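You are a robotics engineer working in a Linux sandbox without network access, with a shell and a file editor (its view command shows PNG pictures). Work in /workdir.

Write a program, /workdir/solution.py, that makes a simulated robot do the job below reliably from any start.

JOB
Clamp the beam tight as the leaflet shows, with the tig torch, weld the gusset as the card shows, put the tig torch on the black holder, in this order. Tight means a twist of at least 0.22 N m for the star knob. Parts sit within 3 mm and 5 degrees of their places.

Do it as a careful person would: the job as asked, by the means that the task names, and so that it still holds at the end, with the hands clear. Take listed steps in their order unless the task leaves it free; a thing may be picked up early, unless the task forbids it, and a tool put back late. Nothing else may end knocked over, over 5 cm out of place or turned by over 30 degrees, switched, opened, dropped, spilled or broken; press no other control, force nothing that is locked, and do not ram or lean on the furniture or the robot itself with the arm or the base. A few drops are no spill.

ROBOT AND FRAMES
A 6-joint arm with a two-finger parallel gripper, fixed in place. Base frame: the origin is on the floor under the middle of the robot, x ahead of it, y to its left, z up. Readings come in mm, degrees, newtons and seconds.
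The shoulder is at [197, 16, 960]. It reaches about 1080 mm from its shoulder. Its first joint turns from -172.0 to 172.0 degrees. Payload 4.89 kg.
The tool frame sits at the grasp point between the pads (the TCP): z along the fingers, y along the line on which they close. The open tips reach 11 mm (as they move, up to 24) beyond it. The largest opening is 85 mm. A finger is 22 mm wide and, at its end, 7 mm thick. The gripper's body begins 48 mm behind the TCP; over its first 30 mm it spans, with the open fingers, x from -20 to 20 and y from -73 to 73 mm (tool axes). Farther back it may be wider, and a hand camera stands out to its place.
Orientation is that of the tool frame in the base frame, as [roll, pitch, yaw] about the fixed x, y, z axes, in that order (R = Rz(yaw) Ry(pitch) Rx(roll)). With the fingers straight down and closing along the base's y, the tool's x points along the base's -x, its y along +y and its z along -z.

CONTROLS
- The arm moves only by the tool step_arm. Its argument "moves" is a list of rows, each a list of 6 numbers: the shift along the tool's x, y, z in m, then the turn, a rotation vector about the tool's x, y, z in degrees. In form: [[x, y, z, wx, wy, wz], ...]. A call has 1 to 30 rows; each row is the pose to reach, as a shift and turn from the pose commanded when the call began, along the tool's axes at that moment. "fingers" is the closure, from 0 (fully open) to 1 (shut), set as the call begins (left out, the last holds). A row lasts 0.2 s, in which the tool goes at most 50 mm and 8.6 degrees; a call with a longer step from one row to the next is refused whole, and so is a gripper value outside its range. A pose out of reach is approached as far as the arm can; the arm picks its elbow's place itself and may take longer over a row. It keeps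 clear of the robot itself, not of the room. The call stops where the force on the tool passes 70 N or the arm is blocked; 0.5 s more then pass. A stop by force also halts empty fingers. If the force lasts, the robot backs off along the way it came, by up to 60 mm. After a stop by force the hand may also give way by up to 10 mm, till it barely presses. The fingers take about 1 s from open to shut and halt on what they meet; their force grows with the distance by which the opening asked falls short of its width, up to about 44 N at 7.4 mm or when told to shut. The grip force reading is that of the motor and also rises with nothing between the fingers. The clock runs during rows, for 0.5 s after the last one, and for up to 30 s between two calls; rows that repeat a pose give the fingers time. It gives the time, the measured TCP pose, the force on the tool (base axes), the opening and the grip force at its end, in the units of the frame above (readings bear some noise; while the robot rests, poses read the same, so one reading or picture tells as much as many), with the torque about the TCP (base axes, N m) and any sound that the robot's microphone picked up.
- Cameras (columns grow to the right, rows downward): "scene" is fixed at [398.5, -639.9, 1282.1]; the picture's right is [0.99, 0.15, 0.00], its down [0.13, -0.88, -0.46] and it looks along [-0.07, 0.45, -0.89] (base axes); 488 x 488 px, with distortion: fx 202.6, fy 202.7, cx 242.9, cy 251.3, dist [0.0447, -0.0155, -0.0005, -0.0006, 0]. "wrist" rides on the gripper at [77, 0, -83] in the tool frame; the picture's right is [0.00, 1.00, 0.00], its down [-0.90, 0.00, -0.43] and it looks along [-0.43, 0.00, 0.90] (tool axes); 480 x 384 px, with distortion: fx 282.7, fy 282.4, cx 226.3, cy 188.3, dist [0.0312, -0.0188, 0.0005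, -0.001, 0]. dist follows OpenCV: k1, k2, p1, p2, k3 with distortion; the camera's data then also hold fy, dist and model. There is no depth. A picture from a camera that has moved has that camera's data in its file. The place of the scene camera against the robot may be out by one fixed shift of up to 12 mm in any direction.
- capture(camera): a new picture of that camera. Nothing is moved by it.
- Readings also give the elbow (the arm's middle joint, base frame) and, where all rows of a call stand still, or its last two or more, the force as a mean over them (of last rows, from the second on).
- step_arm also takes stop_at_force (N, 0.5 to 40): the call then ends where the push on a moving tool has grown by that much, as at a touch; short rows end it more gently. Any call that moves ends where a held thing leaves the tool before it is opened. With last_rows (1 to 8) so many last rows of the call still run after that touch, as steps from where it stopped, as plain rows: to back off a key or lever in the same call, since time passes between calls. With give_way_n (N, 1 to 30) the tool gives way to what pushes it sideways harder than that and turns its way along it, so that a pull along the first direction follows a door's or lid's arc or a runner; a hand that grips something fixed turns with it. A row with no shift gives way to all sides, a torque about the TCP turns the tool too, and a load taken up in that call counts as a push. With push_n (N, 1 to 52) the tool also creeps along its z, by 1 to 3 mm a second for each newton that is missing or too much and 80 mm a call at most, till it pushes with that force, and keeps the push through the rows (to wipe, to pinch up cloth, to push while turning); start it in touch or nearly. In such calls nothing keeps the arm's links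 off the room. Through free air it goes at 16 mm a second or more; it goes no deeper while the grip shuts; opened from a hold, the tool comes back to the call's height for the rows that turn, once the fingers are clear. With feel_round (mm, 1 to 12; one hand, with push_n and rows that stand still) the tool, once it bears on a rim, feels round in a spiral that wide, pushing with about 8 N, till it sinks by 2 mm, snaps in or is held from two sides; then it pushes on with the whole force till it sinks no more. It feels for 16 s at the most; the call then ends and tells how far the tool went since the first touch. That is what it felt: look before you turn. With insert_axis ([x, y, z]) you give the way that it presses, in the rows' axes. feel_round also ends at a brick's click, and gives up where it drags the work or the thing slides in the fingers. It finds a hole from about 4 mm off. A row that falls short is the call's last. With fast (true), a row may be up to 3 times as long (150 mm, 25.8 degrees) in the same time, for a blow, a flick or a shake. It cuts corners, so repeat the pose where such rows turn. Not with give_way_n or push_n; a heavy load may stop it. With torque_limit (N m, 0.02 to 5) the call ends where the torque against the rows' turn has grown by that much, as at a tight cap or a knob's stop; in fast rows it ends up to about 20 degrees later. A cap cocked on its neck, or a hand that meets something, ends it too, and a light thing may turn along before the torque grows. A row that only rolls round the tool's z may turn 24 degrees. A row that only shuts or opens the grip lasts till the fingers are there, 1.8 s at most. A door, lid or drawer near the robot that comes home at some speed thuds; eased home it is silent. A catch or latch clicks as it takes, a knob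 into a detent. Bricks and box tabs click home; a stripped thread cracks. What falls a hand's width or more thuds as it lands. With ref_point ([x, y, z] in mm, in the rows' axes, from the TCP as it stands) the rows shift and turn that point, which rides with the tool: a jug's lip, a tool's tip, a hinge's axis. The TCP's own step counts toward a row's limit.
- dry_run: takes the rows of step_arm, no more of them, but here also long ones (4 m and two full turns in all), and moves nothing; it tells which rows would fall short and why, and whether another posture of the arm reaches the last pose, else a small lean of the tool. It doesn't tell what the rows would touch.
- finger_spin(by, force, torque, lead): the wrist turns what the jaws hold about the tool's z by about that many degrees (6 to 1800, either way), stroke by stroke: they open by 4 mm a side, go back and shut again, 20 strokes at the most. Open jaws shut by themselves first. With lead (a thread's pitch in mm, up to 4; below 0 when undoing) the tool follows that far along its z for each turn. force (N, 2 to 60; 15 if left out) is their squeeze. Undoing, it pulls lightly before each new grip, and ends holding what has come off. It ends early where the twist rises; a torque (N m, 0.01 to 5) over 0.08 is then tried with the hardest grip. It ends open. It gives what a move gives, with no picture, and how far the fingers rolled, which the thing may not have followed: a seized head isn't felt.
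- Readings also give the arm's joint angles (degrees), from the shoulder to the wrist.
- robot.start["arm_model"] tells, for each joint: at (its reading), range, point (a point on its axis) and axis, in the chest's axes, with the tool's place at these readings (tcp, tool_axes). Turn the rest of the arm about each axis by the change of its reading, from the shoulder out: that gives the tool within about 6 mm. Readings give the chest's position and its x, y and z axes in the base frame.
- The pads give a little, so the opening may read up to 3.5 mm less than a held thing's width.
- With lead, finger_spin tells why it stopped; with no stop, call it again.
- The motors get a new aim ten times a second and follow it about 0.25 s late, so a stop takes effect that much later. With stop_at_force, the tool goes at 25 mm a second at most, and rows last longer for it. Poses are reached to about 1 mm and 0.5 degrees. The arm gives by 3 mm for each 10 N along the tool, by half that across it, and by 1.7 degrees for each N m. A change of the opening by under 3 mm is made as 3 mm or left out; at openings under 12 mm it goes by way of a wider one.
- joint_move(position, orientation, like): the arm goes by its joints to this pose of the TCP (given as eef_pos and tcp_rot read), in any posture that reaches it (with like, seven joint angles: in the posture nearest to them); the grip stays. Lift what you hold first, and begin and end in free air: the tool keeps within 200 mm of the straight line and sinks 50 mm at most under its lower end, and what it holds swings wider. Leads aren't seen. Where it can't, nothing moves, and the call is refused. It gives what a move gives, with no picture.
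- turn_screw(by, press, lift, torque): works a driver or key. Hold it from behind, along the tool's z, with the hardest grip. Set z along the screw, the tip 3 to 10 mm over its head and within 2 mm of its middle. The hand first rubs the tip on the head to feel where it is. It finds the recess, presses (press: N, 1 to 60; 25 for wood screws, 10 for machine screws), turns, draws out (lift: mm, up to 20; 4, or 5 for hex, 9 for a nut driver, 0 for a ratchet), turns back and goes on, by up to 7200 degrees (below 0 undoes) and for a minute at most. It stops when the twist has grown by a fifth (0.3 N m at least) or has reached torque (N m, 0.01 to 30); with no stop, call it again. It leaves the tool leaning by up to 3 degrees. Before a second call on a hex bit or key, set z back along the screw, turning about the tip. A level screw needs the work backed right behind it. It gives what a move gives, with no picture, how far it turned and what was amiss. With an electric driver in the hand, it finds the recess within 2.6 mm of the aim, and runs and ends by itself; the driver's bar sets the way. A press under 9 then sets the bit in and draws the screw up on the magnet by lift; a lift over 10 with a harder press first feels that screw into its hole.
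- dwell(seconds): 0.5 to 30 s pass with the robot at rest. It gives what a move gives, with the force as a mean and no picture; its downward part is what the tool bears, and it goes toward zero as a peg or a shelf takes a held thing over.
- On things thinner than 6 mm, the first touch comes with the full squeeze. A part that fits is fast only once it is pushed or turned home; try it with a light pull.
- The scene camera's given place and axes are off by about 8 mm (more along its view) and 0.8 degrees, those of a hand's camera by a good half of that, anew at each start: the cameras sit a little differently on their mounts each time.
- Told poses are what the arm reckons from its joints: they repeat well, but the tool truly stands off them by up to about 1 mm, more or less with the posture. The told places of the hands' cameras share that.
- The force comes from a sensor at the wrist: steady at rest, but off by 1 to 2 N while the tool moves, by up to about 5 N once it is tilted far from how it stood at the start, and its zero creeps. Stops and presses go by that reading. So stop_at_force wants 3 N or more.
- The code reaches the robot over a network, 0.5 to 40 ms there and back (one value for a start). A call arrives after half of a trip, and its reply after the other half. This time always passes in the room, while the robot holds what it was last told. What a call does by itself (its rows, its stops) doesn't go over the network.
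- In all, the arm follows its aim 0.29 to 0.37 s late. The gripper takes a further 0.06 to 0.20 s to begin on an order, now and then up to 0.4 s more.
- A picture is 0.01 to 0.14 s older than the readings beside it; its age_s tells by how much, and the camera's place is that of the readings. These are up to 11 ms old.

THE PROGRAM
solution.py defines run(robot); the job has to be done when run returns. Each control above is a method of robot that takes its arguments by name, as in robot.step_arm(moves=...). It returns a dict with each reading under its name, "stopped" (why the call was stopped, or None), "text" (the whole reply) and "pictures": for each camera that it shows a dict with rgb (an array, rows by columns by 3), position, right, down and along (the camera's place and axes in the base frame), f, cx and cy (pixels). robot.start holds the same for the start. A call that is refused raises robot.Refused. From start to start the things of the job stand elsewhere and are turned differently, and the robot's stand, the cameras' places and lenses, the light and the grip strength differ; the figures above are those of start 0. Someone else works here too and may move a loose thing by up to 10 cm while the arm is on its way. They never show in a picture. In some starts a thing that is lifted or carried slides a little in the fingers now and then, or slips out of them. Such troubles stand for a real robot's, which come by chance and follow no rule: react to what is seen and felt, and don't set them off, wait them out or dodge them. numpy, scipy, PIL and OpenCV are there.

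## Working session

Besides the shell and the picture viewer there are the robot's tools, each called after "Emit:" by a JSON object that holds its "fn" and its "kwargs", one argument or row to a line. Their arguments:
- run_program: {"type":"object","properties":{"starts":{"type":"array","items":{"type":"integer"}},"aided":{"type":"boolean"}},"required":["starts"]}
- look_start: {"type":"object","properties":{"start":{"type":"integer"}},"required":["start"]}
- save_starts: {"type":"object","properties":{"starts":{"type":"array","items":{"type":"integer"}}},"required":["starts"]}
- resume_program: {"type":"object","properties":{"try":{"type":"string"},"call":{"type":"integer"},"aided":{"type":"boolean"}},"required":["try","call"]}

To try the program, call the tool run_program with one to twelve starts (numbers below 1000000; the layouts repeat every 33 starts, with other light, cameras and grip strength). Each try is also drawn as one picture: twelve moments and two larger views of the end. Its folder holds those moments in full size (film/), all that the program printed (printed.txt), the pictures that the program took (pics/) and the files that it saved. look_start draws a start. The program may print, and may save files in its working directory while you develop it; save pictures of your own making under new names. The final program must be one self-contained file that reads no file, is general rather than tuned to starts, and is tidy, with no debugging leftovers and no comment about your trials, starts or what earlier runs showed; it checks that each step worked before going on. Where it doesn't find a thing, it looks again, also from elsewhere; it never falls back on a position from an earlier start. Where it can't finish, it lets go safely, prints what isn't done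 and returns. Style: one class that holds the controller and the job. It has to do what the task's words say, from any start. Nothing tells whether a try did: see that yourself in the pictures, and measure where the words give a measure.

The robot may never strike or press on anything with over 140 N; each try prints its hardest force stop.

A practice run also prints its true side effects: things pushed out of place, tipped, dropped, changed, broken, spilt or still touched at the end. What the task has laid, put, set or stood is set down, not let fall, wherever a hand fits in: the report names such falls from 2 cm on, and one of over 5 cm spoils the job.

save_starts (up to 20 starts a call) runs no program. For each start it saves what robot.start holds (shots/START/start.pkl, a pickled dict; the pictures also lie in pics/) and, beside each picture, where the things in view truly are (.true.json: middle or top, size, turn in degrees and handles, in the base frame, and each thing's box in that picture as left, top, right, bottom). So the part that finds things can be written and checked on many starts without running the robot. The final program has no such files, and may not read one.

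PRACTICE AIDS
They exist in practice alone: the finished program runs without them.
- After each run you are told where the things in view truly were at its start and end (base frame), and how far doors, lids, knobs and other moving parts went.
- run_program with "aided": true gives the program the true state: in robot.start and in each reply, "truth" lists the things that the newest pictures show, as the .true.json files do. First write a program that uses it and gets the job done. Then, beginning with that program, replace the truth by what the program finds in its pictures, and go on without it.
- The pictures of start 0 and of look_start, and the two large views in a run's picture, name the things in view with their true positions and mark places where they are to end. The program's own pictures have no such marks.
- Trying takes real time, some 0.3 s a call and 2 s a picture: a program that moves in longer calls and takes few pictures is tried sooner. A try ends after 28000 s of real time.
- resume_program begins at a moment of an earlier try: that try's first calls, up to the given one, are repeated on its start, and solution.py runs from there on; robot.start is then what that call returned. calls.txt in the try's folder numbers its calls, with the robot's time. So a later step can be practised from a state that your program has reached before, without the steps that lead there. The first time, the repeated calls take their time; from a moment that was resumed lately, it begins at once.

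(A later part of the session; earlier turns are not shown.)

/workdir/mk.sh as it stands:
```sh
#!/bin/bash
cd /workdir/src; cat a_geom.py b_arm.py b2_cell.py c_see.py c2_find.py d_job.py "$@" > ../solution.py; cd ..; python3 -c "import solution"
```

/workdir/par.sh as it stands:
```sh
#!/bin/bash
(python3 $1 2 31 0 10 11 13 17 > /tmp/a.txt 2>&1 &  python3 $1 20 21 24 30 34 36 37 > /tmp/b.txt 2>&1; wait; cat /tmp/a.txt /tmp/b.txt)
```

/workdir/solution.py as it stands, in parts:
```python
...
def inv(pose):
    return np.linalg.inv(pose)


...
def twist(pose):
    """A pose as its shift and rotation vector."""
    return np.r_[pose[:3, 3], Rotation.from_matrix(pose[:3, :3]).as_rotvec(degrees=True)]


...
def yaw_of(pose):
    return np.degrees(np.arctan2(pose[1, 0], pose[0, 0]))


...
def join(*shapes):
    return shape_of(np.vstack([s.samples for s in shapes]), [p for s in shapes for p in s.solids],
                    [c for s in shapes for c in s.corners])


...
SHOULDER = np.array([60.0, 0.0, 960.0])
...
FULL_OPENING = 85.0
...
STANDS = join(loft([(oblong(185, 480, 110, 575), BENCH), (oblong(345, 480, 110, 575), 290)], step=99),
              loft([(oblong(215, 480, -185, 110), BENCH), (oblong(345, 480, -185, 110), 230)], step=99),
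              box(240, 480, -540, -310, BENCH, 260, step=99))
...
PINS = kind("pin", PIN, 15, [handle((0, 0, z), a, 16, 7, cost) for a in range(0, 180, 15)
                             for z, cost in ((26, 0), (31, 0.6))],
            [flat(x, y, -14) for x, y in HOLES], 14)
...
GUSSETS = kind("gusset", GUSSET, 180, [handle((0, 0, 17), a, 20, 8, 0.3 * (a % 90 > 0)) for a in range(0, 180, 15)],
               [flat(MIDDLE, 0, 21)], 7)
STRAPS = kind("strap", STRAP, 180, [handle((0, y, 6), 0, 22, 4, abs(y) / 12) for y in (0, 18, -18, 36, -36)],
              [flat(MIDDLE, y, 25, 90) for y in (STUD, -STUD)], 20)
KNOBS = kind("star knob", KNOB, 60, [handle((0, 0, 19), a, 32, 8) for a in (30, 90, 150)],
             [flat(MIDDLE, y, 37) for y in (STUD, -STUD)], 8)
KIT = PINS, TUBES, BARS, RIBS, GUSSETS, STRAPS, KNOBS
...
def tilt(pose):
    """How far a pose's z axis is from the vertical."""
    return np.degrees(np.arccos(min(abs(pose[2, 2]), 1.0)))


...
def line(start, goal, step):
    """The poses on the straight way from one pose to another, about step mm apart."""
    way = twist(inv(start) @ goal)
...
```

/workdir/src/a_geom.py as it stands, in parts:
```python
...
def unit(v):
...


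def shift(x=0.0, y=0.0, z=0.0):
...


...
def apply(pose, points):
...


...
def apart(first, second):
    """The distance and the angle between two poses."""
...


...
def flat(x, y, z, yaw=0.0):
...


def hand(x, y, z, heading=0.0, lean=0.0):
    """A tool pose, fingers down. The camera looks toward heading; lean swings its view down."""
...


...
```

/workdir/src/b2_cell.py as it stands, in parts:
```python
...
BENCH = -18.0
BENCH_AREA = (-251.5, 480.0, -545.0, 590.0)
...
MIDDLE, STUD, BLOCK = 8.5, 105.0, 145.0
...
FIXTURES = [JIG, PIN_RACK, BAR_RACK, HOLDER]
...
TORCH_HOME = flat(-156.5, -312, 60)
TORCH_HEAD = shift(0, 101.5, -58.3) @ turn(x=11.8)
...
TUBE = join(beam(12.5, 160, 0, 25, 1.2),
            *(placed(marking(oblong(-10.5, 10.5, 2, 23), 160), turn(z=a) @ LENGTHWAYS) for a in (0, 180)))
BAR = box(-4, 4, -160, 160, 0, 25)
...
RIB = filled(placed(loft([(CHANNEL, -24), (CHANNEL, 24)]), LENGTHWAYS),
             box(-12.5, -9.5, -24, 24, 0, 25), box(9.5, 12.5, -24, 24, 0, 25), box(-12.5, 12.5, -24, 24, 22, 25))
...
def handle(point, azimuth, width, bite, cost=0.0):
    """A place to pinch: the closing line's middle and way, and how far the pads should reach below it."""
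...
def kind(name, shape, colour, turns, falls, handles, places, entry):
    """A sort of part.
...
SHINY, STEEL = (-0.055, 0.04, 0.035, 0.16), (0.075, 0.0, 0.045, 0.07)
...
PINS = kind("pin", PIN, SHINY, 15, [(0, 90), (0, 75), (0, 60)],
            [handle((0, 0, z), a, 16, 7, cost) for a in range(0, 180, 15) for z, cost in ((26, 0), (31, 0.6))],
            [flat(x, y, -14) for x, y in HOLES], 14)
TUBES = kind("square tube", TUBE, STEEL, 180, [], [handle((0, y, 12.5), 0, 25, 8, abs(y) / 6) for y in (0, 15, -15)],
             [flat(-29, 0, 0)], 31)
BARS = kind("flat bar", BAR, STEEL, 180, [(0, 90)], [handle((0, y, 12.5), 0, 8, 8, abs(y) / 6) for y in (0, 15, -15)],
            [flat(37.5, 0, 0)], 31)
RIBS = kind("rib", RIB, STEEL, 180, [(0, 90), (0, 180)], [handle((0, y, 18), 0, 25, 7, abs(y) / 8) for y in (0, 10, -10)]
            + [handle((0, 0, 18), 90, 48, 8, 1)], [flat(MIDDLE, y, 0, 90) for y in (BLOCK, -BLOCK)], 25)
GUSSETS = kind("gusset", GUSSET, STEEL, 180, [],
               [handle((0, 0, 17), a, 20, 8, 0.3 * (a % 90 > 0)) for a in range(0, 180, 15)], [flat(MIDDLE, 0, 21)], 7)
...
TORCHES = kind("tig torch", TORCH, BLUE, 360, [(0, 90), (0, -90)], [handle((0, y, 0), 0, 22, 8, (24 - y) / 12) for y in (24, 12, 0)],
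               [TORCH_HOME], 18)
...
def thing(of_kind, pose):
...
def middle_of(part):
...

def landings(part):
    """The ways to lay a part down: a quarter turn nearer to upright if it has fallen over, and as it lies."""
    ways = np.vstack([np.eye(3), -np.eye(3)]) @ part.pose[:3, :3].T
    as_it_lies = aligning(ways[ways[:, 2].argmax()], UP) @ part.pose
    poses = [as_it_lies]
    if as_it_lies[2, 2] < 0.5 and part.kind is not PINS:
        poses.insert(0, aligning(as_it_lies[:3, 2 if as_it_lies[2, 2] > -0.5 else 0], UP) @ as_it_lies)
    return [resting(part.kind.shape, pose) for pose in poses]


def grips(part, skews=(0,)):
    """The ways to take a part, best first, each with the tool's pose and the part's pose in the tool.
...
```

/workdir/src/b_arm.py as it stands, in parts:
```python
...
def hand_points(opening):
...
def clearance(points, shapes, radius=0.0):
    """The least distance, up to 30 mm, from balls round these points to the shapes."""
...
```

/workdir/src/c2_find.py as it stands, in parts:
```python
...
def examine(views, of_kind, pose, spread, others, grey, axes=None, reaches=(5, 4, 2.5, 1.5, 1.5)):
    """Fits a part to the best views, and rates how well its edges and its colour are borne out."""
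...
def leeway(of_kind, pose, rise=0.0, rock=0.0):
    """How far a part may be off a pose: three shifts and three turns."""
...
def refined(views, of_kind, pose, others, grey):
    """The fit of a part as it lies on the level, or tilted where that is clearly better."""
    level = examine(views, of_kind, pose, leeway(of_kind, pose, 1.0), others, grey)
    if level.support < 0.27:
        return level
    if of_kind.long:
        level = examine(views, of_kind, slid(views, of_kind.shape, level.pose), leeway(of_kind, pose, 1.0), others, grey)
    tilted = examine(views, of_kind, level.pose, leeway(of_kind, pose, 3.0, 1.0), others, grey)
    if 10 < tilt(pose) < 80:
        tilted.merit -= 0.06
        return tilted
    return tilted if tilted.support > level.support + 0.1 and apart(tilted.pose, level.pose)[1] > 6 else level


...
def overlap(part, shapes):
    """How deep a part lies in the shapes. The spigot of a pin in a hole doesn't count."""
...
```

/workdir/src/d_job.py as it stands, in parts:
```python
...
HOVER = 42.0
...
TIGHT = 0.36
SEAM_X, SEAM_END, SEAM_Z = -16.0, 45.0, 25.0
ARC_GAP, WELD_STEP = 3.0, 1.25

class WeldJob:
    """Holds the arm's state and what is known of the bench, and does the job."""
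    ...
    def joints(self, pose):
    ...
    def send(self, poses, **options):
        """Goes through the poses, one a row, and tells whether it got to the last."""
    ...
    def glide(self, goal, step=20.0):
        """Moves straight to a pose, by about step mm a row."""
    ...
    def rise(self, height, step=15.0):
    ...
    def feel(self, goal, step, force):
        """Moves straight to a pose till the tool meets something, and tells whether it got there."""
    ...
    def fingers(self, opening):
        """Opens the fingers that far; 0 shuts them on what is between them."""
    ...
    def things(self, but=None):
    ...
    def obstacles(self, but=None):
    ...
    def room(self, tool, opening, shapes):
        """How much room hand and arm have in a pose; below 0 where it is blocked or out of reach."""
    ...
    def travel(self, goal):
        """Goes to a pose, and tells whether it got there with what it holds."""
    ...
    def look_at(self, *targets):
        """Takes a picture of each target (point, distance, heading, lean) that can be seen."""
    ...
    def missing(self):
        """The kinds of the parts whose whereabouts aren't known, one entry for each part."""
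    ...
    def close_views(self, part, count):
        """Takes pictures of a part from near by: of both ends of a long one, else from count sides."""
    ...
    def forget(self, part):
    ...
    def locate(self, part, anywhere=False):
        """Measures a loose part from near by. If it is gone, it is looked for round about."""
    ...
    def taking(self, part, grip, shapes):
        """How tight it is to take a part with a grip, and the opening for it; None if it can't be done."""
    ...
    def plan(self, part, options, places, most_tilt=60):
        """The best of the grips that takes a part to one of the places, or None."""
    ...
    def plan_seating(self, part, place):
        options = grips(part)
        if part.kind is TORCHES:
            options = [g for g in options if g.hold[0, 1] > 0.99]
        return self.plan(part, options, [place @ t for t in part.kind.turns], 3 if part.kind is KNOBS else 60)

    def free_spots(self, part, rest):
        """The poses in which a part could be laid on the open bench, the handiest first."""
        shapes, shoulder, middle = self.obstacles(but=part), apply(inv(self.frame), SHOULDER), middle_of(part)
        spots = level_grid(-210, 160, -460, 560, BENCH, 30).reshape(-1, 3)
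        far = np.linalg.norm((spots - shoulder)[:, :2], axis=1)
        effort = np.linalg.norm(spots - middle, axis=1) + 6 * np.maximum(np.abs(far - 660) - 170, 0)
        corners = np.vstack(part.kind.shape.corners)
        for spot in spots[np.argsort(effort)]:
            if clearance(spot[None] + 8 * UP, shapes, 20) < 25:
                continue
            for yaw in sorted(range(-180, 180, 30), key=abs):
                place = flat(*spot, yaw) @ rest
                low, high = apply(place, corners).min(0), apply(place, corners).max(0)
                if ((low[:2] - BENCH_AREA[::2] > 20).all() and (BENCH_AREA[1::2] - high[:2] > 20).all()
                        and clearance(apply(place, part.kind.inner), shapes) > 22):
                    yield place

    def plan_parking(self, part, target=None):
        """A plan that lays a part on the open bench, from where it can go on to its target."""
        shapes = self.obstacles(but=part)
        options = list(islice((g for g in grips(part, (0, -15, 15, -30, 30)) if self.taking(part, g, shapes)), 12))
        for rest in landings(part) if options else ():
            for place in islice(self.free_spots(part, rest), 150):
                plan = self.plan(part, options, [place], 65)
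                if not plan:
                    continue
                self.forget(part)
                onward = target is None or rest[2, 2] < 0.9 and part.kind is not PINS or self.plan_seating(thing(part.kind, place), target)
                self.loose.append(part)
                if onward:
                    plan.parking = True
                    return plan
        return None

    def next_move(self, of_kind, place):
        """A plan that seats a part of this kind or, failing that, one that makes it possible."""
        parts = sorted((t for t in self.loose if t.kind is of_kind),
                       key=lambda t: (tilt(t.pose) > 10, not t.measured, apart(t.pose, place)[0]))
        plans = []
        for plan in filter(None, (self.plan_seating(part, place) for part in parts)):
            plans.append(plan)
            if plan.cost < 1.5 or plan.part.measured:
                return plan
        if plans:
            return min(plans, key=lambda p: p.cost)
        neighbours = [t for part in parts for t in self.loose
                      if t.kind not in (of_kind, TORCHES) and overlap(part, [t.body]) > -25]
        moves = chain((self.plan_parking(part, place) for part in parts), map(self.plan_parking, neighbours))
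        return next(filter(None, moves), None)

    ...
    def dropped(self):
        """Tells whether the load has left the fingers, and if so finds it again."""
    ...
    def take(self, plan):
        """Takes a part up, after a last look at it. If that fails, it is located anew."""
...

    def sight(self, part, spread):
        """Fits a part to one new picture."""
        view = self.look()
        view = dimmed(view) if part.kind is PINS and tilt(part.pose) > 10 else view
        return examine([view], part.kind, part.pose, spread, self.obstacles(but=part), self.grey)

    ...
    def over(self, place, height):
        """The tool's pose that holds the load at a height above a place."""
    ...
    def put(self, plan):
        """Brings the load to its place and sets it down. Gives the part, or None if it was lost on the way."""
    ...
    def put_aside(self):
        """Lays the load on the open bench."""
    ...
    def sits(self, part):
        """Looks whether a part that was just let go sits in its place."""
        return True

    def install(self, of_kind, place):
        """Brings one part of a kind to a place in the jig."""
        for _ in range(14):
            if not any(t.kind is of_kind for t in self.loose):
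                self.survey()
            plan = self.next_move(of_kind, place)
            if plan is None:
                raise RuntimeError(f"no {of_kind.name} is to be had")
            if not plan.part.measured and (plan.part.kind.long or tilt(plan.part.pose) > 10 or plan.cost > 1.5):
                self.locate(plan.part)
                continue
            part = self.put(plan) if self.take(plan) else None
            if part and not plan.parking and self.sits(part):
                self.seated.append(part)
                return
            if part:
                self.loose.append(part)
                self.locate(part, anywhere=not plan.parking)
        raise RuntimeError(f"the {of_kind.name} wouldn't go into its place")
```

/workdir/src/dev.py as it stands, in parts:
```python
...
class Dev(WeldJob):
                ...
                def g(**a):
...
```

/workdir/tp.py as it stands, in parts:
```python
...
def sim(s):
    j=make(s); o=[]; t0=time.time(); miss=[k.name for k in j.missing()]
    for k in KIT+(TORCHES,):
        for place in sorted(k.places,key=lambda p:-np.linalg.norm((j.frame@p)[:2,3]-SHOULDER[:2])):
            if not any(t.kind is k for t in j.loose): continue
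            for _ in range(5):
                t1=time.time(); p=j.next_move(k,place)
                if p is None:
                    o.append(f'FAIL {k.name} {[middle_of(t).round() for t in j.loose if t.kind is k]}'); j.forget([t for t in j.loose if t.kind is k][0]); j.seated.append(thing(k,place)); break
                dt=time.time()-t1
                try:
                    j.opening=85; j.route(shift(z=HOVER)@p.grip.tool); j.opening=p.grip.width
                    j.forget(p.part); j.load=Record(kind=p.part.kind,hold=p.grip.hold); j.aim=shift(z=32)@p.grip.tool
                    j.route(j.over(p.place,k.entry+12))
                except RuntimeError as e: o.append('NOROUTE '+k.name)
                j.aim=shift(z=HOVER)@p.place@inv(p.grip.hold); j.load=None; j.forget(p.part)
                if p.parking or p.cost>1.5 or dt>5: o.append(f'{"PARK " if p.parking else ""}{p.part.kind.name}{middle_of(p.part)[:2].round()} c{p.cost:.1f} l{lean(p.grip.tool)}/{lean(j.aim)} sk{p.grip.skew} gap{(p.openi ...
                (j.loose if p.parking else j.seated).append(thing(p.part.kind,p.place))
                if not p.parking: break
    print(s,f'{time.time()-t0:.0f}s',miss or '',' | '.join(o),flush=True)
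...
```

View /workdir/v/a.png

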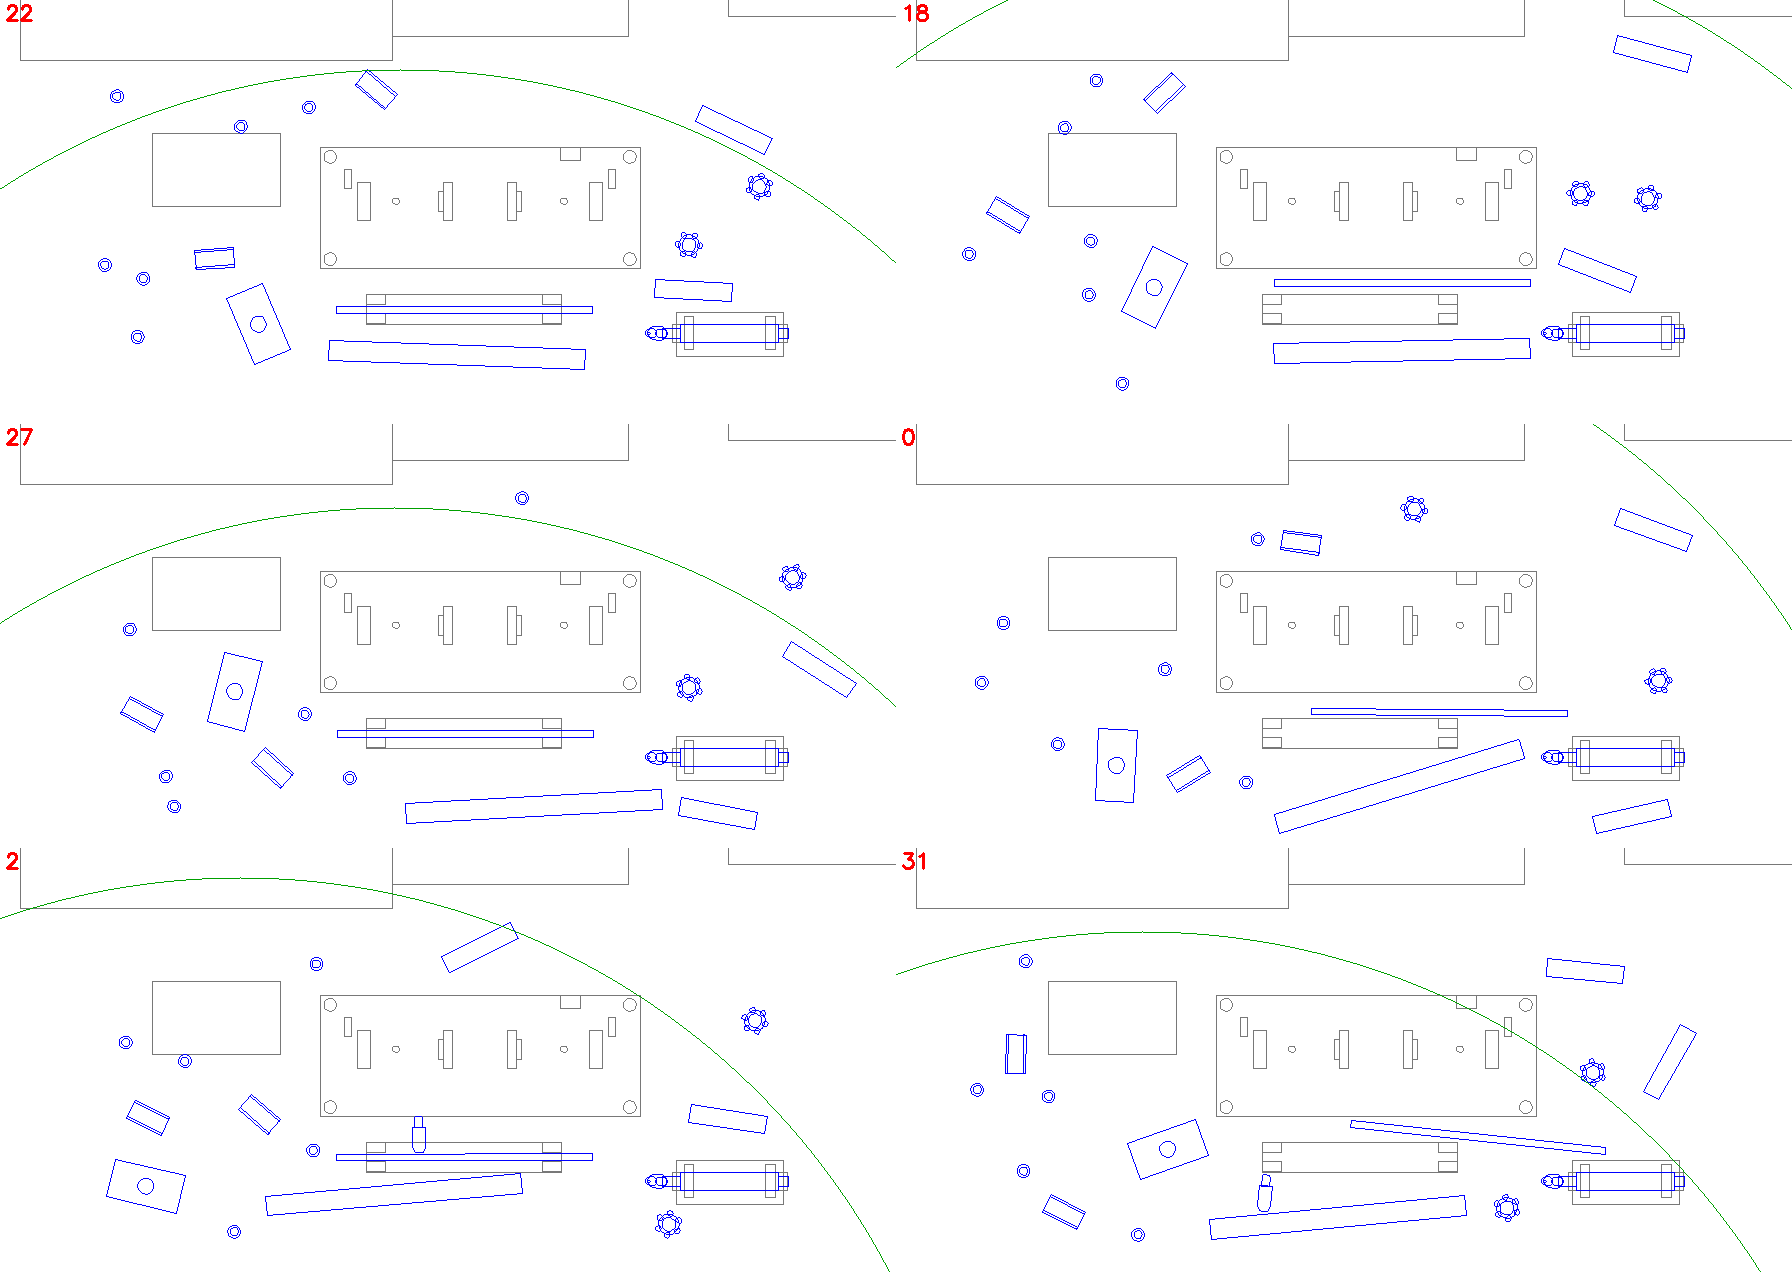

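```bash
cd /workdir && python3 - <<'EOF'
p='src/b2_cell.py'; s=open(p).read()
s=s.replace('''TUBES = kind("square tube", TUBE, STEEL, 180, [], [handle((0, y, 12.5), 0, 25, 8, abs(y) / 6) for y in (0, 15, -15)],
             [flat(-29, 0, 0)], 31)
BARS = kind("flat bar", BAR, STEEL, 180, [(0, 90)], [handle((0, y, 12.5), 0, 8, 8, abs(y) / 6) for y in (0, 15, -15)],
            [flat(37.5, 0, 0)], 31)
RIBS = kind("rib", RIB, STEEL, 180, [(0, 90), (0, 180)], [handle((0, y, 18), 0, 25, 7, abs(y) / 8) for y in (0, 10, -10)]
            + [handle((0, 0, 18), 90, 48, 8, 1)], [flat(MIDDLE, y, 0, 90) for y in (BLOCK, -BLOCK)], 25)
''','''ALONG = [((0, y, z), abs(y) / 6 + cost) for y in (0, 12, -12, 24, -24) for z, cost in ((12.5, 0), (19, 2.6))]
TUBES = kind("square tube", TUBE, STEEL, 180, [], [handle(p, 0, 25, 8, cost) for p, cost in ALONG], [flat(-29, 0, 0)], 31)
BARS = kind("flat bar", BAR, STEEL, 180, [], [handle(p, 0, 8, 8, cost) for p, cost in ALONG], [flat(37.5, 0, 0)], 31)
RIBS = kind("rib", RIB, STEEL, 180, [(0, 90), (0, 180)], [handle((0, y, 18), 0, 25, 7, abs(y) / 8) for y in (0, 10, -10)]
            + [handle((0, 0, z), 90, 48, 8, 1) for z in (18, 12.5)], [flat(MIDDLE, y, 0, 90) for y in (BLOCK, -BLOCK)], 25)
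''')
s=s.replace("handle((0, 0, z), a, 16, 7, cost)","handle((0, 0, z), a, 16, 6, cost)")
open(p,'w').write(s)

p='src/c2_find.py'; s=open(p).read()
s=s.replace('''    tilted = examine(views, of_kind, level.pose, leeway(of_kind, pose, 3.0, 1.0), others, grey)
''','''    tilted = examine(views, of_kind, level.pose, leeway(of_kind, pose, 3.0, 1.0), others, grey)
    hover = apply(level.pose, np.vstack(of_kind.shape.corners))[:, 2].min() - BENCH
    if hover < 1.3:
        level = examine(views, of_kind, shift(z=-hover) @ level.pose, leeway(of_kind, pose), others, grey, reaches=(2, 1.5))
''')
open(p,'w').write(s)

p='src/d_job.py'; s=open(p).read()
s=s.replace("if self.taking(part, g, shapes)), 12))","if self.taking(part, g, shapes)), 20))")
s=s.replace('''    def next_move(self''','''    def plan_push(self, part):
        """A straight push with the shut fingers that brings a part to where it can be taken, or None."""
        shapes, corners = self.obstacles(but=part), np.vstack(part.body.corners)
        sides = [unit(way * [1, 1, 0]) for way in np.vstack([part.pose[:3, :3].T, -part.pose[:3, :3].T]) if abs(way[2]) < 0.5]
        for distance, way, (swivel, lean) in product(range(30, 181, 30), sides, ((90, 0), (-90, 0), (0, 0), (0, -30))):
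            behind = middle_of(part) + way * ((corners - middle_of(part)) @ way).min()
            tool = hand(*behind[:2], 0, np.degrees(np.arctan2(way[1], way[0])) + swivel + 180, lean)
            tool = shift(z=BENCH + 4 - apply(tool, hand_points(0))[:, 2].min()) @ tool
            low = apply(tool, hand_points(0))
            tool = shift(*way * ((behind - low[low[:, 2] < corners[:, 2].max() + 3]) @ way).min()) @ tool
            start, steps = shift(*-6 * way) @ tool, [shift(*way * d) for d in range(distance, 0, -15)]
            moved = thing(part.kind, steps[0] @ part.pose)
            if (on_bench(moved) and all(self.room(shift(z=z) @ start, 0, shapes + [part.body]) > 3 for z in (0, 20, HOVER))
                    and all(self.room(s @ tool, 0, shapes) > 3 and overlap(thing(part.kind, s @ part.pose), shapes) < -2 for s in steps)
                    and any(self.taking(moved, g, shapes) for g in grips(moved) if g.cost < 2)):
                return Record(part=part, start=start, end=steps[0] @ tool, place=moved.pose, grip=None, cost=9)
        return None

    def next_move(self''')
s=s.replace('''        moves = chain((self.plan_parking(part, place) for part in parts), map(self.plan_parking, neighbours))''',
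'''        moves = chain((self.plan_parking(part, place) for part in parts), map(self.plan_push, parts),
                      map(self.plan_parking, neighbours))''')
s=s.replace('''        corners = np.vstack(part.kind.shape.corners)
        for spot in spots''','''        for spot in spots''')
s=s.replace('''                place = flat(*spot, yaw) @ rest
                low, high = apply(place, corners).min(0), apply(place, corners).max(0)
                if ((low[:2] - BENCH_AREA[::2] > 20).all() and (BENCH_AREA[1::2] - high[:2] > 20).all()
                        and clearance(apply(place, part.kind.inner), shapes) > 22):
                    yield place
''','''                laid = thing(part.kind, flat(*spot, yaw) @ rest)
                if on_bench(laid) and overlap(laid, shapes) < -20:
                    yield laid.pose
''')
s=s.replace('''            part = self.put(plan) if self.take(plan) else None
''','''            if plan.grip is None:
                self.push(plan)
                continue
            part = self.put(plan) if self.take(plan) else None
''')
s=s.replace('''    def sight(self''','''    def push(self, plan):
        """Pushes a part along the bench, and locates it anew."""
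        self.travel(shift(z=HOVER) @ plan.start)
        self.fingers(0)
        if self.feel(plan.start, 4, 7):
            self.feel(plan.end, 5, 14)
            plan.part.pose = shift(*(self.tool() - plan.end)[:2, 3]) @ plan.place
            self.glide(shift(*6 * unit(plan.start[:3, 3] - plan.end[:3, 3])) @ self.aim)
        self.rise(HOVER)
        self.forget(plan.part)
        self.loose.append(thing(plan.part.kind, plan.part.pose))
        self.locate(self.loose[-1])

    def sight(self''')
open(p,'w').write(s)

p='src/b2_cell.py'; s=open(p).read()
s=s.replace('''def landings(''','''def on_bench(part):
    corners = np.vstack(part.body.corners)[:, :2]
    return (corners - BENCH_AREA[::2]).min() > 12 and (BENCH_AREA[1::2] - corners).min() > 12


def landings(''')
open(p,'w').write(s)

s=open('tp.py').read()
s=s.replace("                dt=time.time()-t1\n","""                dt=time.time()-t1
                if p.grip is None:
                    o.append(f'PUSH {p.part.kind.name}{middle_of(p.part)[:2].round()} by {(p.place-p.part.pose)[:2,3].round()} l{lean(p.start)} {dt:.0f}s'); j.forget(p.part); j.loose.append(thing(p.part.kind,p.place)); continue
""")
open('tp.py','w').write(s)
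EOF
export OMP_NUM_THREADS=1 OPENBLAS_NUM_THREADS=1; ./par.sh t9.py | cut -c1-220; (timeout 300 python3 tp.py 2 4 18 22 24 30 > /tmp/a.txt 2>&1 & timeout 300 python3 tp.py 1 11 13 10 20 31 7 0 > /tmp/b.txt 2>&1; wait; cat /tmp/a.txt /tmp/b.txt)
```

```text
2 15 str 0.6 str 0.9 sta 0.5 sta 0.2 gus 0.6 squ 0.4 fla 0.4 rib 0.6 rib 0.4 pin 0.5 pin 0.2 pin 0.7 pin 0.2 pin 0.5 pin 2.1/t90 20
31 15 str 1.7 str 1.8 sta 1.3 sta 1.4 gus 1.9 squ 1.4 fla 1.7 rib 1.7 rib 1.3 pin 1.3 pin 1.0 pin 1.8 pin 1.2 pin 1.5 pin 1.1/t88 18
0 15 str 1.5 str 1.4 sta 1.7 sta 2.3 gus 1.9 squ 2.0 fla 2.1 rib 2.1 rib 2.7 pin 1.9 pin 2.4 pin 2.5 pin 2.7 pin 2.4 pin 2.9 12
10 15 str 1.3 str 1.3 sta 0.8 sta 1.6 gus 0.9 squ 7.0 fla 1.0 rib 1.3 rib 0.6 pin 1.4 pin 1.1 pin 1.0 pin 0.5 pin 0.9 pin 2.0/t90 21
11 15 str 1.4 str 1.1 sta 1.6 sta 1.6 gus 1.6 squ 1.8 fla 1.7 rib 1.6 rib 1.5 pin 1.7 pin 1.7 pin 1.8 pin 1.6 pin 1.7 pin 1.3/t90 19
13 15 str 1.4 str 1.3 sta 1.7 sta 0.7 gus 0.9 squ 1.2 fla 1.2 rib 0.7 rib 1.0 pin 0.6 pin 0.9 pin 1.3 pin 0.4 pin 0.7 pin 0.8/t90 20
17 15 str 0.7 str 1.0 sta 1.3 sta 1.2 gus 0.6 squ 1.3 fla 1.2 rib 0.9 rib 0.9 pin 1.3 pin 0.9 pin 0.9 pin 1.3 pin 0.9 pin 1.1 11
20 15 str 0.9 str 1.4 sta 1.3 sta 1.5 gus 0.7 squ 1.3 fla 1.2 rib 1.0 rib 1.0 pin 1.4 pin 1.5 pin 1.1 pin 1.2 pin 1.5 pin 2.3/t90 20
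21 15 str 0.9 str 1.5 sta 0.8 sta 0.8 gus 1.5 squ 1.0 fla 0.8 rib 1.4 rib 0.7 pin 0.7 pin 1.6 pin 1.5 pin 1.4 pin 1.5 pin 1.6 13
24 15 str 1.0 str 0.8 sta 0.6 sta 0.7 gus 1.0 squ 0.9 fla 1.2 rib 0.7 rib 1.1 pin 0.7 pin 1.1 pin 1.1 pin 1.5 pin 1.0 pin 0.6/t90 19
30 15 str 1.3 str 1.4 sta 1.5 sta 1.0 gus 0.7 squ 1.0 fla 1.2 rib 1.3 rib 1.3 pin 1.3 pin 1.2 pin 1.1 pin 1.5 pin 1.0 pin 1.2/t90 19
34 15 str 1.2 str 1.1 sta 1.4 sta 0.8 gus 1.3 squ 1.6 fla 4.0 rib 1.4 rib 1.5 pin 1.3 pin 1.6 pin 1.3 pin 1.4 pin 1.9 pin 3.0/t55 19
36 15 str 0.5 str 0.6 sta 0.6 sta 0.5 gus 0.7 squ 1.0 fla 1.5 rib 0.2 rib 0.5 pin 1.4 pin 0.2 pin 0.5 pin 0.6 pin 0.7 pin 0.6 13
37 15 str 1.4 str 0.9 sta 0.6 sta 0.8 gus 1.0 squ 0.8 fla 0.9 rib 0.7 rib 0.5 pin 0.8 pin 0.7 pin 0.3 pin 0.7 pin 0.9 pin 1.0/t90 18
2 37s  PARK pin[-98.  76.] c0.3 l10/10 sk0 gap7.0 10s | pin[-210. -100.] c6.9 l60/30 sk0 gap7.0 8s | square tube[-173.  108.] c2.0 l10/10 sk0 gap4.5 1s | strap[ -79. -309.] c8.2 l40/40 sk0 gap7.0 5s | PARK star knob[  44. -343.] c3.1 l20/20 sk-15 gap10.6 1s
4 35s  PARK pin[115. 193.] c0.0 l0/0 sk0 gap7.0 4s | pin[-60. 260.] c7.0 l40/50 sk0 gap7.0 3s | strap[  44. -404.] c2.1 l30/30 sk0 gap7.0 5s | strap[-101. -214.] c6.2 l40/40 sk0 gap7.0 6s | PARK star knob[ 133. -315.] c10.2 l40/40 sk15 gap10.6 2s
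18 46s  flat bar[-94. -34.] c7.5 l0/0 sk0 gap3.0 15s | strap[ -78. -277.] c2.2 l30/30 sk0 gap7.0 5s | PARK strap[ 193. -346.] c7.5 l40/40 sk-30 gap15.1 11s
22 113s  PARK strap[  98. -317.] c2.9 l20/20 sk15 gap10.3 41s | strap[ -60. -370.] c0.5 l10/10 sk0 gap7.0 8s | PUSH strap[-103. -267.] by [ 3. 60.] l0 45s | strap[-100. -207.] c6.0 l30/30 sk0 gap2.5 6s
24 56s  PARK pin[107.  74.] c0.2 l0/0 sk0 gap7.0 11s | pin[149.  50.] c6.7 l50/40 sk0 gap7.0 6s | rib[148. 431.] c0.1 l0/0 sk0 gap7.0 11s | PARK rib[ 82. 232.] c3.1 l0/0 sk15 gap10.8 14s | strap[ -73. -335.] c2.1 l20/20 sk0 gap4.5 1s
1 15s  pin[-160.   30.] c2.4 l40/15 sk0 gap7.0 5s | strap[ -62. -273.] c2.2 l20/20 sk0 gap2.5 2s
11 34s  PARK pin[101. 126.] c0.2 l0/0 sk0 gap7.0 8s | pin[150.  50.] c7.1 l40/50 sk0 gap7.0 6s | flat bar[-39. 218.] c6.5 l20/20 sk0 gap3.0 5s | PARK star knob[ 133. -331.] c0.9 l20/20 sk0 gap7.0 1s
13 16s  pin[ 35. 438.] c7.6 l30/60 sk0 gap7.0 3s | strap[  87. -239.] c2.2 l30/30 sk0 gap7.0 0s | PARK star knob[148. -52.] c0.3 l10/10 sk0 gap7.0 1s | PARK star knob[  -9. -437.] c0.3 l10/10 sk0 gap7.0 1s
10 20s  pin[-10. 234.] c9.1 l30/60 sk0 gap2.5 6s
20 27s  PARK pin[-99.  24.] c0.8 l10/10 sk0 gap7.0 10s | pin[-150.  230.] c7.5 l30/60 sk0 gap7.0 7s
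31 33s  PARK pin[-171.  139.] c0.1 l0/2 sk0 gap7.0 9s | pin[-210.  260.] c7.0 l50/40 sk0 gap7.0 6s | flat bar[-102. -128.] c2.4 l20/20 sk0 gap3.0 2s | PARK strap[ 106. -261.] c7.7 l40/40 sk30 gap15.1 1s | PARK star knob[ -21. -271.] c0.2 l10/10 sk0 gap7.0 1s
7 17s  flat bar[-35. 224.] c2.5 l0/0 sk0 gap3.0 2s
0 19s  flat bar[-101.  -80.] c5.4 l10/10 sk0 gap7.0 7s | strap[-231. -320.] c8.2 l40/40 sk0 gap7.0 2s
```

```bash
cd /workdir && python3 - <<'EOF'
p='src/d_job.py'; s=open(p).read()
s=s.replace("SEAM_X, SEAM_END, SEAM_Z = -16.0, 45.0, 25.0\n","SEAM = np.array([(-15.5, -45.0, 25.0), (-15.5, 45.0, 25.0)])\n")
s=s.replace('''        options = grips(part)
        if part.kind is TORCHES:
            options = [g for g in options if g.hold[0, 1] > 0.99]
        return self.plan(part, options, [place''','''        return self.plan(part, grips(part), [place''')
s=s.replace('''        """Looks whether a part that was just let go sits in its place."""
        return True
''','''        """Looks whether a part that was just let go sits in its place."""
        if part.kind is KNOBS:
            return True
        fit = self.sight(part, leeway(part.kind, part.pose))
        if fit.support < 0.45 or (apart(fit.pose, part.pose) > (1.8, 3)).any():
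            fit = refined(self.close_views(part, 4), part.kind, part.pose, self.obstacles(), self.grey)
        return fit.support > 0.42 and (apart(fit.pose, part.pose) < (2.6, 4)).all()
''')
s+='''
    # ---- the job

    def clamp(self):
        """Builds the beam in the leaflet's order, the places farthest from the arm first."""
        shoulder = inv(self.frame) @ shift(*SHOULDER)
        for of_kind in KIT:
            for place in sorted(of_kind.places, key=lambda p: -apart(p, shoulder)[0]):
                self.install(of_kind, place)

    def plan_welding(self, torch):
        """A grip on the torch with which the arm reaches the whole seam and the holder, camera toward the head if it can."""
        start, end = (shift(*point - TORCH_HEAD[:3, 3]) for point in SEAM)
        for options in ([g for g in grips(torch) if g.hold[0, 1] > 0.9], grips(torch)):
            options = [g for g in options if all(self.joints(p @ inv(g.hold)) is not None for p in (start, end, shift(z=60) @ end))]
            plan = self.plan(torch, options, [TORCH_HOME])
            if plan:
                return plan
        raise RuntimeError("the tig torch can't be taken")

    def run_bead(self):
        """Touches the seam's start, lifts the tip and leads it to the end. Tells whether it got there."""
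        start, end = (shift(*point - TORCH_HEAD[:3, 3]) for point in SEAM)
        if not self.travel(self.over(start, 16)):
            return False
        self.check_hold()
        self.glide(self.over(start, 6), 4)
        if self.feel(self.over(start, -6), 0.5, 3):
            raise RuntimeError("the seam wasn't felt")
        touch = (self.tool() @ self.load.hold @ TORCH_HEAD)[2, 3] - SEAM[0, 2]
        start, end = (self.over(p, max(touch, -1.5) + ARC_GAP) for p in (start, end))
        rows = line(self.aim, start, 2) + line(start, end, WELD_STEP) + [end, shift(z=12) @ end, shift(z=30) @ end]
        return self.send(rows) and not self.dropped()

    def weld(self):
        for _ in range(6):
            torch = next((t for t in self.loose if t.kind is TORCHES), None)
            if torch is None:
                self.survey()
            elif not torch.measured:
                self.locate(torch)
            else:
                plan = self.plan_welding(torch)
                if self.take(plan) and self.run_bead():
                    return plan
        raise RuntimeError("the seam couldn't be welded")

    def put_torch_back(self, plan):
        torch = self.put(plan)
        if torch and self.sits(torch):
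            self.seated.append(torch)
        else:
            self.loose += [torch] if torch else []
            self.install(TORCHES, TORCH_HOME)

    def let_go(self):
        """Lays down what is held, and lifts the hand clear."""
        if self.load:
            self.put_aside()
        self.fingers(FULL_OPENING)
        self.rise(90)

    def run(self):
        steps = ["clamping the beam", "welding the gusset", "putting the tig torch on its holder"]
        try:
            self.survey(self.calibrate())
            self.clamp()
            steps.pop(0)
            plan = self.weld()
            steps.pop(0)
            self.put_torch_back(plan)
            print("The beam is clamped, the gusset is welded and the tig torch is on its holder.")
        except (RuntimeError, self.robot.Refused) as trouble:
            print(f"Stopped because {trouble}. Not done: {', '.join(steps)}.")
        self.let_go()
'''
open(p,'w').write(s)
EOF
cat > src/z_main.py <<'EOF'


def run(robot):
    WeldJob(robot).run()
EOF
cat > src/dev.py <<'EOF'

import pickle,time,traceback
np.set_printoptions(suppress=True,linewidth=200,precision=1)
NAMES={'locating pin':(PINS,22.5,0),'short square tube':(TUBES,12.5,90),'flat bar':(BARS,12.5,90),'channel rib':(RIBS,12.5,0),'gusset':(GUSSETS,13,90),'clamp strap':(STRAPS,6,0),'star knob':(KNOBS,12.5,0)}
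KINDS={k.name:k for k in KIT+(TORCHES,)}
def pz(p): return np.r_[p[:3,3],yaw_of(p),tilt(p)]
class Dev(WeldJob):
    def __init__(s,robot):
        super().__init__(robot); s.log=[]; s.tag=''; s.truth=robot.start.get('truth'); s.ncall=0; s.states={}
        class R:
            def __getattr__(_,k):
                f=getattr(robot,k)
                if not callable(f) or k=='Refused': return f
                def g(**a):
                    o=f(**a); s.ncall+=1
                    if k=='capture': s.truth=o.get('truth'); s.pic=o['pictures'][a['camera']]
                    elif k!='step_arm' or o['stopped'] and "row's line" not in o['text'] or 'push_n' in a or 'heard' in o['text'] or 'sound' in o['text'] or 'reach' in o['text']: s.say('   reply',k,o['text'].replace('\n',' | ')[:900])
                    return o
                return g
        s.robot=R(); s.out=open('dev.txt','w')
        g=globals(); ex,rf=examine,refined
        g['DEBUG']=lambda *a:s.say(' .',*a) if s.tag.startswith('loc') and float(a[5].split()[0])>0.3 else None
        def ex2(views,k,pose,*a,**kw):
            f=ex(views,k,pose,*a,**kw); s.fit=(pose,f); return f
        g['examine']=ex2
    def say(s,*a): print(f'[{s.ncall} t={s.reply["t"]:.0f}]',*a,file=s.out,flush=True)
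    def fitmsg(s,frame=None):
        p,f=s.fit; d=twist(inv(p)@f.pose); return f'd{d} sup {f.support:.2f} col {f.colour:.2f} seen {f.seen:.0f}'
    def look(s):
        v=super().look()
        s.log.append(dict(tag=s.tag,call=s.ncall,pic=s.pic,pose=v.pose,tool=v.tool,opening=v.opening,frame=s.frame,truth=s.truth,hold=s.load.hold if s.load else None,part=getattr(s,'cur',None),things=[(t.kind.name,t.pose) for t in s.things()]))
        return v
    def checkpoint(s):
        s.states[s.ncall]=dict(frame=s.frame,aim=s.aim,opening=s.opening,mounts=s.mounts[:40],correction=s.correction,grey=s.grey,loose=[(t.kind.name,t.pose) for t in s.loose],seated=[(t.kind.name,t.pose) for t in s.seated])
    def restore(s,d):
        for k in('frame','aim','opening','mounts','correction','grey'): setattr(s,k,d[k])
        s.loose,s.seated=([thing(KINDS[n],p) for n,p in d[k]] for k in('loose','seated')); s.margin=4; s.fixed=FIXTURES+[STANDS]
    def dump(s): pickle.dump(s.log,open('log.pkl','wb')); pickle.dump(s.states,open('states.pkl','wb'))
    def calibrate(s):
        if RESUME: s.restore(RESUME); return None
        s.tag='cal'; v=super().calibrate(); s.say('cal',twist(s.correction),twist(s.frame)); return v
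    def survey(s,views=()):
        if views is None: return
        s.tag='survey'; t0=time.time(); super().survey(views); s.say('survey missing',[k.name for k in s.missing()],[(t.kind.name,pz(t.pose)) for t in s.loose if tilt(t.pose)>3],round(time.time()-t0))
    def install(s,k,place):
        if any(t.kind is k and apart(t.pose,place)[0]<3 for t in s.seated): return
        s.checkpoint(); s.say('=====',k.name,place[:2,3]); return super().install(k,place)
    def weld(s):
        s.checkpoint(); s.say('===== weld'); return super().weld()
    def next_move(s,k,place):
        t0=time.time(); p=super().next_move(k,place)
        if p and p.grip is None: s.say('plan PUSH',pz(p.part.pose),pz(p.place))
        elif p: s.say('plan','PARK '+str(pz(p.place)) if p.parking else '',p.part.kind.name,pz(p.part.pose),f'c{p.cost:.1f} lean {tilt(p.grip.tool):.0f}/{tilt(p.place@inv(p.grip.hold)):.0f} skew {p.grip.skew} open {p.opening:.0f}/{p.release:.0f} {time.time()-t0:.0f}s')
        return p
    def locate(s,part,anywhere=False):
        s.tag='loc '+part.kind.name; s.cur=(part.kind.name,part.pose); old=list(s.loose); r=super().locate(part,anywhere)
        new=[t for t in s.loose if not any(t is o for o in old)]
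        s.say('locate',part.kind.name,pz(part.pose),'->','close' if r else 'WIDE',[pz(t.pose) for t in new],s.fitmsg()); return r
    def sight(s,part,spread):
        s.cur=(part.kind.name,part.pose); f=super().sight(part,spread); s.say(' ',s.tag,s.fitmsg()); return f
    def take(s,plan):
        s.tag='hover '+plan.part.kind.name; r=super().take(plan)
        s.say('  take',r,s.reply['width'],*(('hold dev',twist(s.load.hold@inv(plan.grip.hold))) if r else ())); return r
    def check_hold(s):
        s.tag='held '+s.load.kind.name; h=s.load.hold; super().check_hold(); s.say('  held',s.fitmsg(),'CHANGED' if h is not s.load.hold else '','w',s.reply['width'])
    def feel(s,goal,step,force):
        r=super().feel(goal,step,force)
        if not r: s.say('   felt at',(s.tool()-goal)[:3,3],'F',s.frame[:3,:3].T@s.reply['wrist_force'],'T',(s.frame[:3,:3].T@s.reply['wrist_torque']*100).round())
        return r
    def lower(s,place,enough):
        r=super().lower(place,enough); s.say('  lower',r,twist(inv(place)@s.tool()@s.load.hold)); return r
    def sits(s,part):
        s.tag='sits '+part.kind.name; r=super().sits(part)
        if not r or s.log[-1]['call']!=s.ncall or s.opening==85: s.say('  SITS',r,s.fitmsg())
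        return r
    def put_torch_back(s,plan):
        super().put_torch_back(plan); s.tag='end'; s.look_at(((-10,0,25),150,0,0),((-10,0,25),260,0,-20))
RESUME=None
def run(robot):
    a=Dev(robot)
    try: a.run()
    except Exception: a.say(traceback.format_exc()); raise
    finally: a.dump()
EOF
./mk.sh dev.py; wc -l solution.py
```

```text
1577 solution.py
```

Emit:
{"fn": "run_program", "kwargs": {
  "starts": [9],
  "aided": true
}}

```text
start 9: the program ran to its end; ended at 1030 s after 354 calls; force stops 0; side effects: none; picture: runs/013_start9/film.png
truly, at the start (base frame, mm): locating pin middle [804.0, 477.0, 762.0], turned 162.0 degrees; locating pin middle [618.0, 221.0, 762.0], turned -121.0 degrees; locating pin middle [749.0, 419.0, 762.0], turned -177.0 degrees; locating pin middle [564.0, 259.0, 762.0], turned 32.0 degrees; locating pin middle [611.0, 121.0, 762.0], turned 32.0 degrees; locating pin middle [855.0, 110.0, 762.0], turned 140.0 degrees; short square tube middle [517.0, 18.0, 752.0], turned -88.0 degrees; flat bar middle [575.0, 20.0, 756.0], turned -90.0 degrees; channel rib middle [678.0, 477.0, 752.0], turned -95.0 degrees; channel rib middle [784.0, 224.0, 752.0], turned 176.0 degrees; gusset middle [540.0, 348.0, 753.0], turned 87.0 degrees; clamp strap middle [848.0, -79.0, 746.0], turned -120.0 degrees; clamp strap middle [715.0, -310.0, 746.0], turned 137.0 degrees; star knob middle [838.0, -252.0, 752.0], turned 107.0 degrees; star knob middle [604.0, -186.0, 752.0], turned -11.0 degrees; tig torch middle [545.0, -297.0, 805.0], turned -90.0 degrees
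truly, at the end (base frame, mm): locating pin middle [651.0, -130.0, 767.0], turned 50.0 degrees; locating pin middle [673.0, 169.0, 767.0], turned -129.0 degrees; locating pin middle [651.0, 130.0, 767.0], turned 100.0 degrees; locating pin middle [672.0, -169.0, 767.0], turned -34.0 degrees; locating pin middle [752.0, -130.0, 767.0], turned 63.0 degrees; short square tube middle [672.0, 0.0, 770.0], turned -90.0 degrees; flat bar middle [740.0, 1.0, 770.0], turned -90.0 degrees; channel rib middle [709.0, -145.0, 770.0], turned 90.0 degrees; channel rib middle [709.0, 145.0, 770.0], turned -90.0 degrees; gusset middle [711.0, 0.0, 792.0], turned 90.0 degrees; clamp strap middle [711.0, 105.0, 789.0], turned 90.0 degrees; clamp strap middle [711.0, -105.0, 789.0], turned -90.0 degrees; star knob middle [710.0, -105.0, 808.0], turned -157.0 degrees; star knob middle [710.0, 105.0, 808.0], turned 24.0 degrees; tig torch middle [702.0, -259.0, 759.0], turned -104.0 degrees; black holder top [545.0, -295.0, 760.0], turned 90.0 degrees
Stopped because the seam wasn't felt. Not done: welding the gusset, putting the tig torch on its holder.
```

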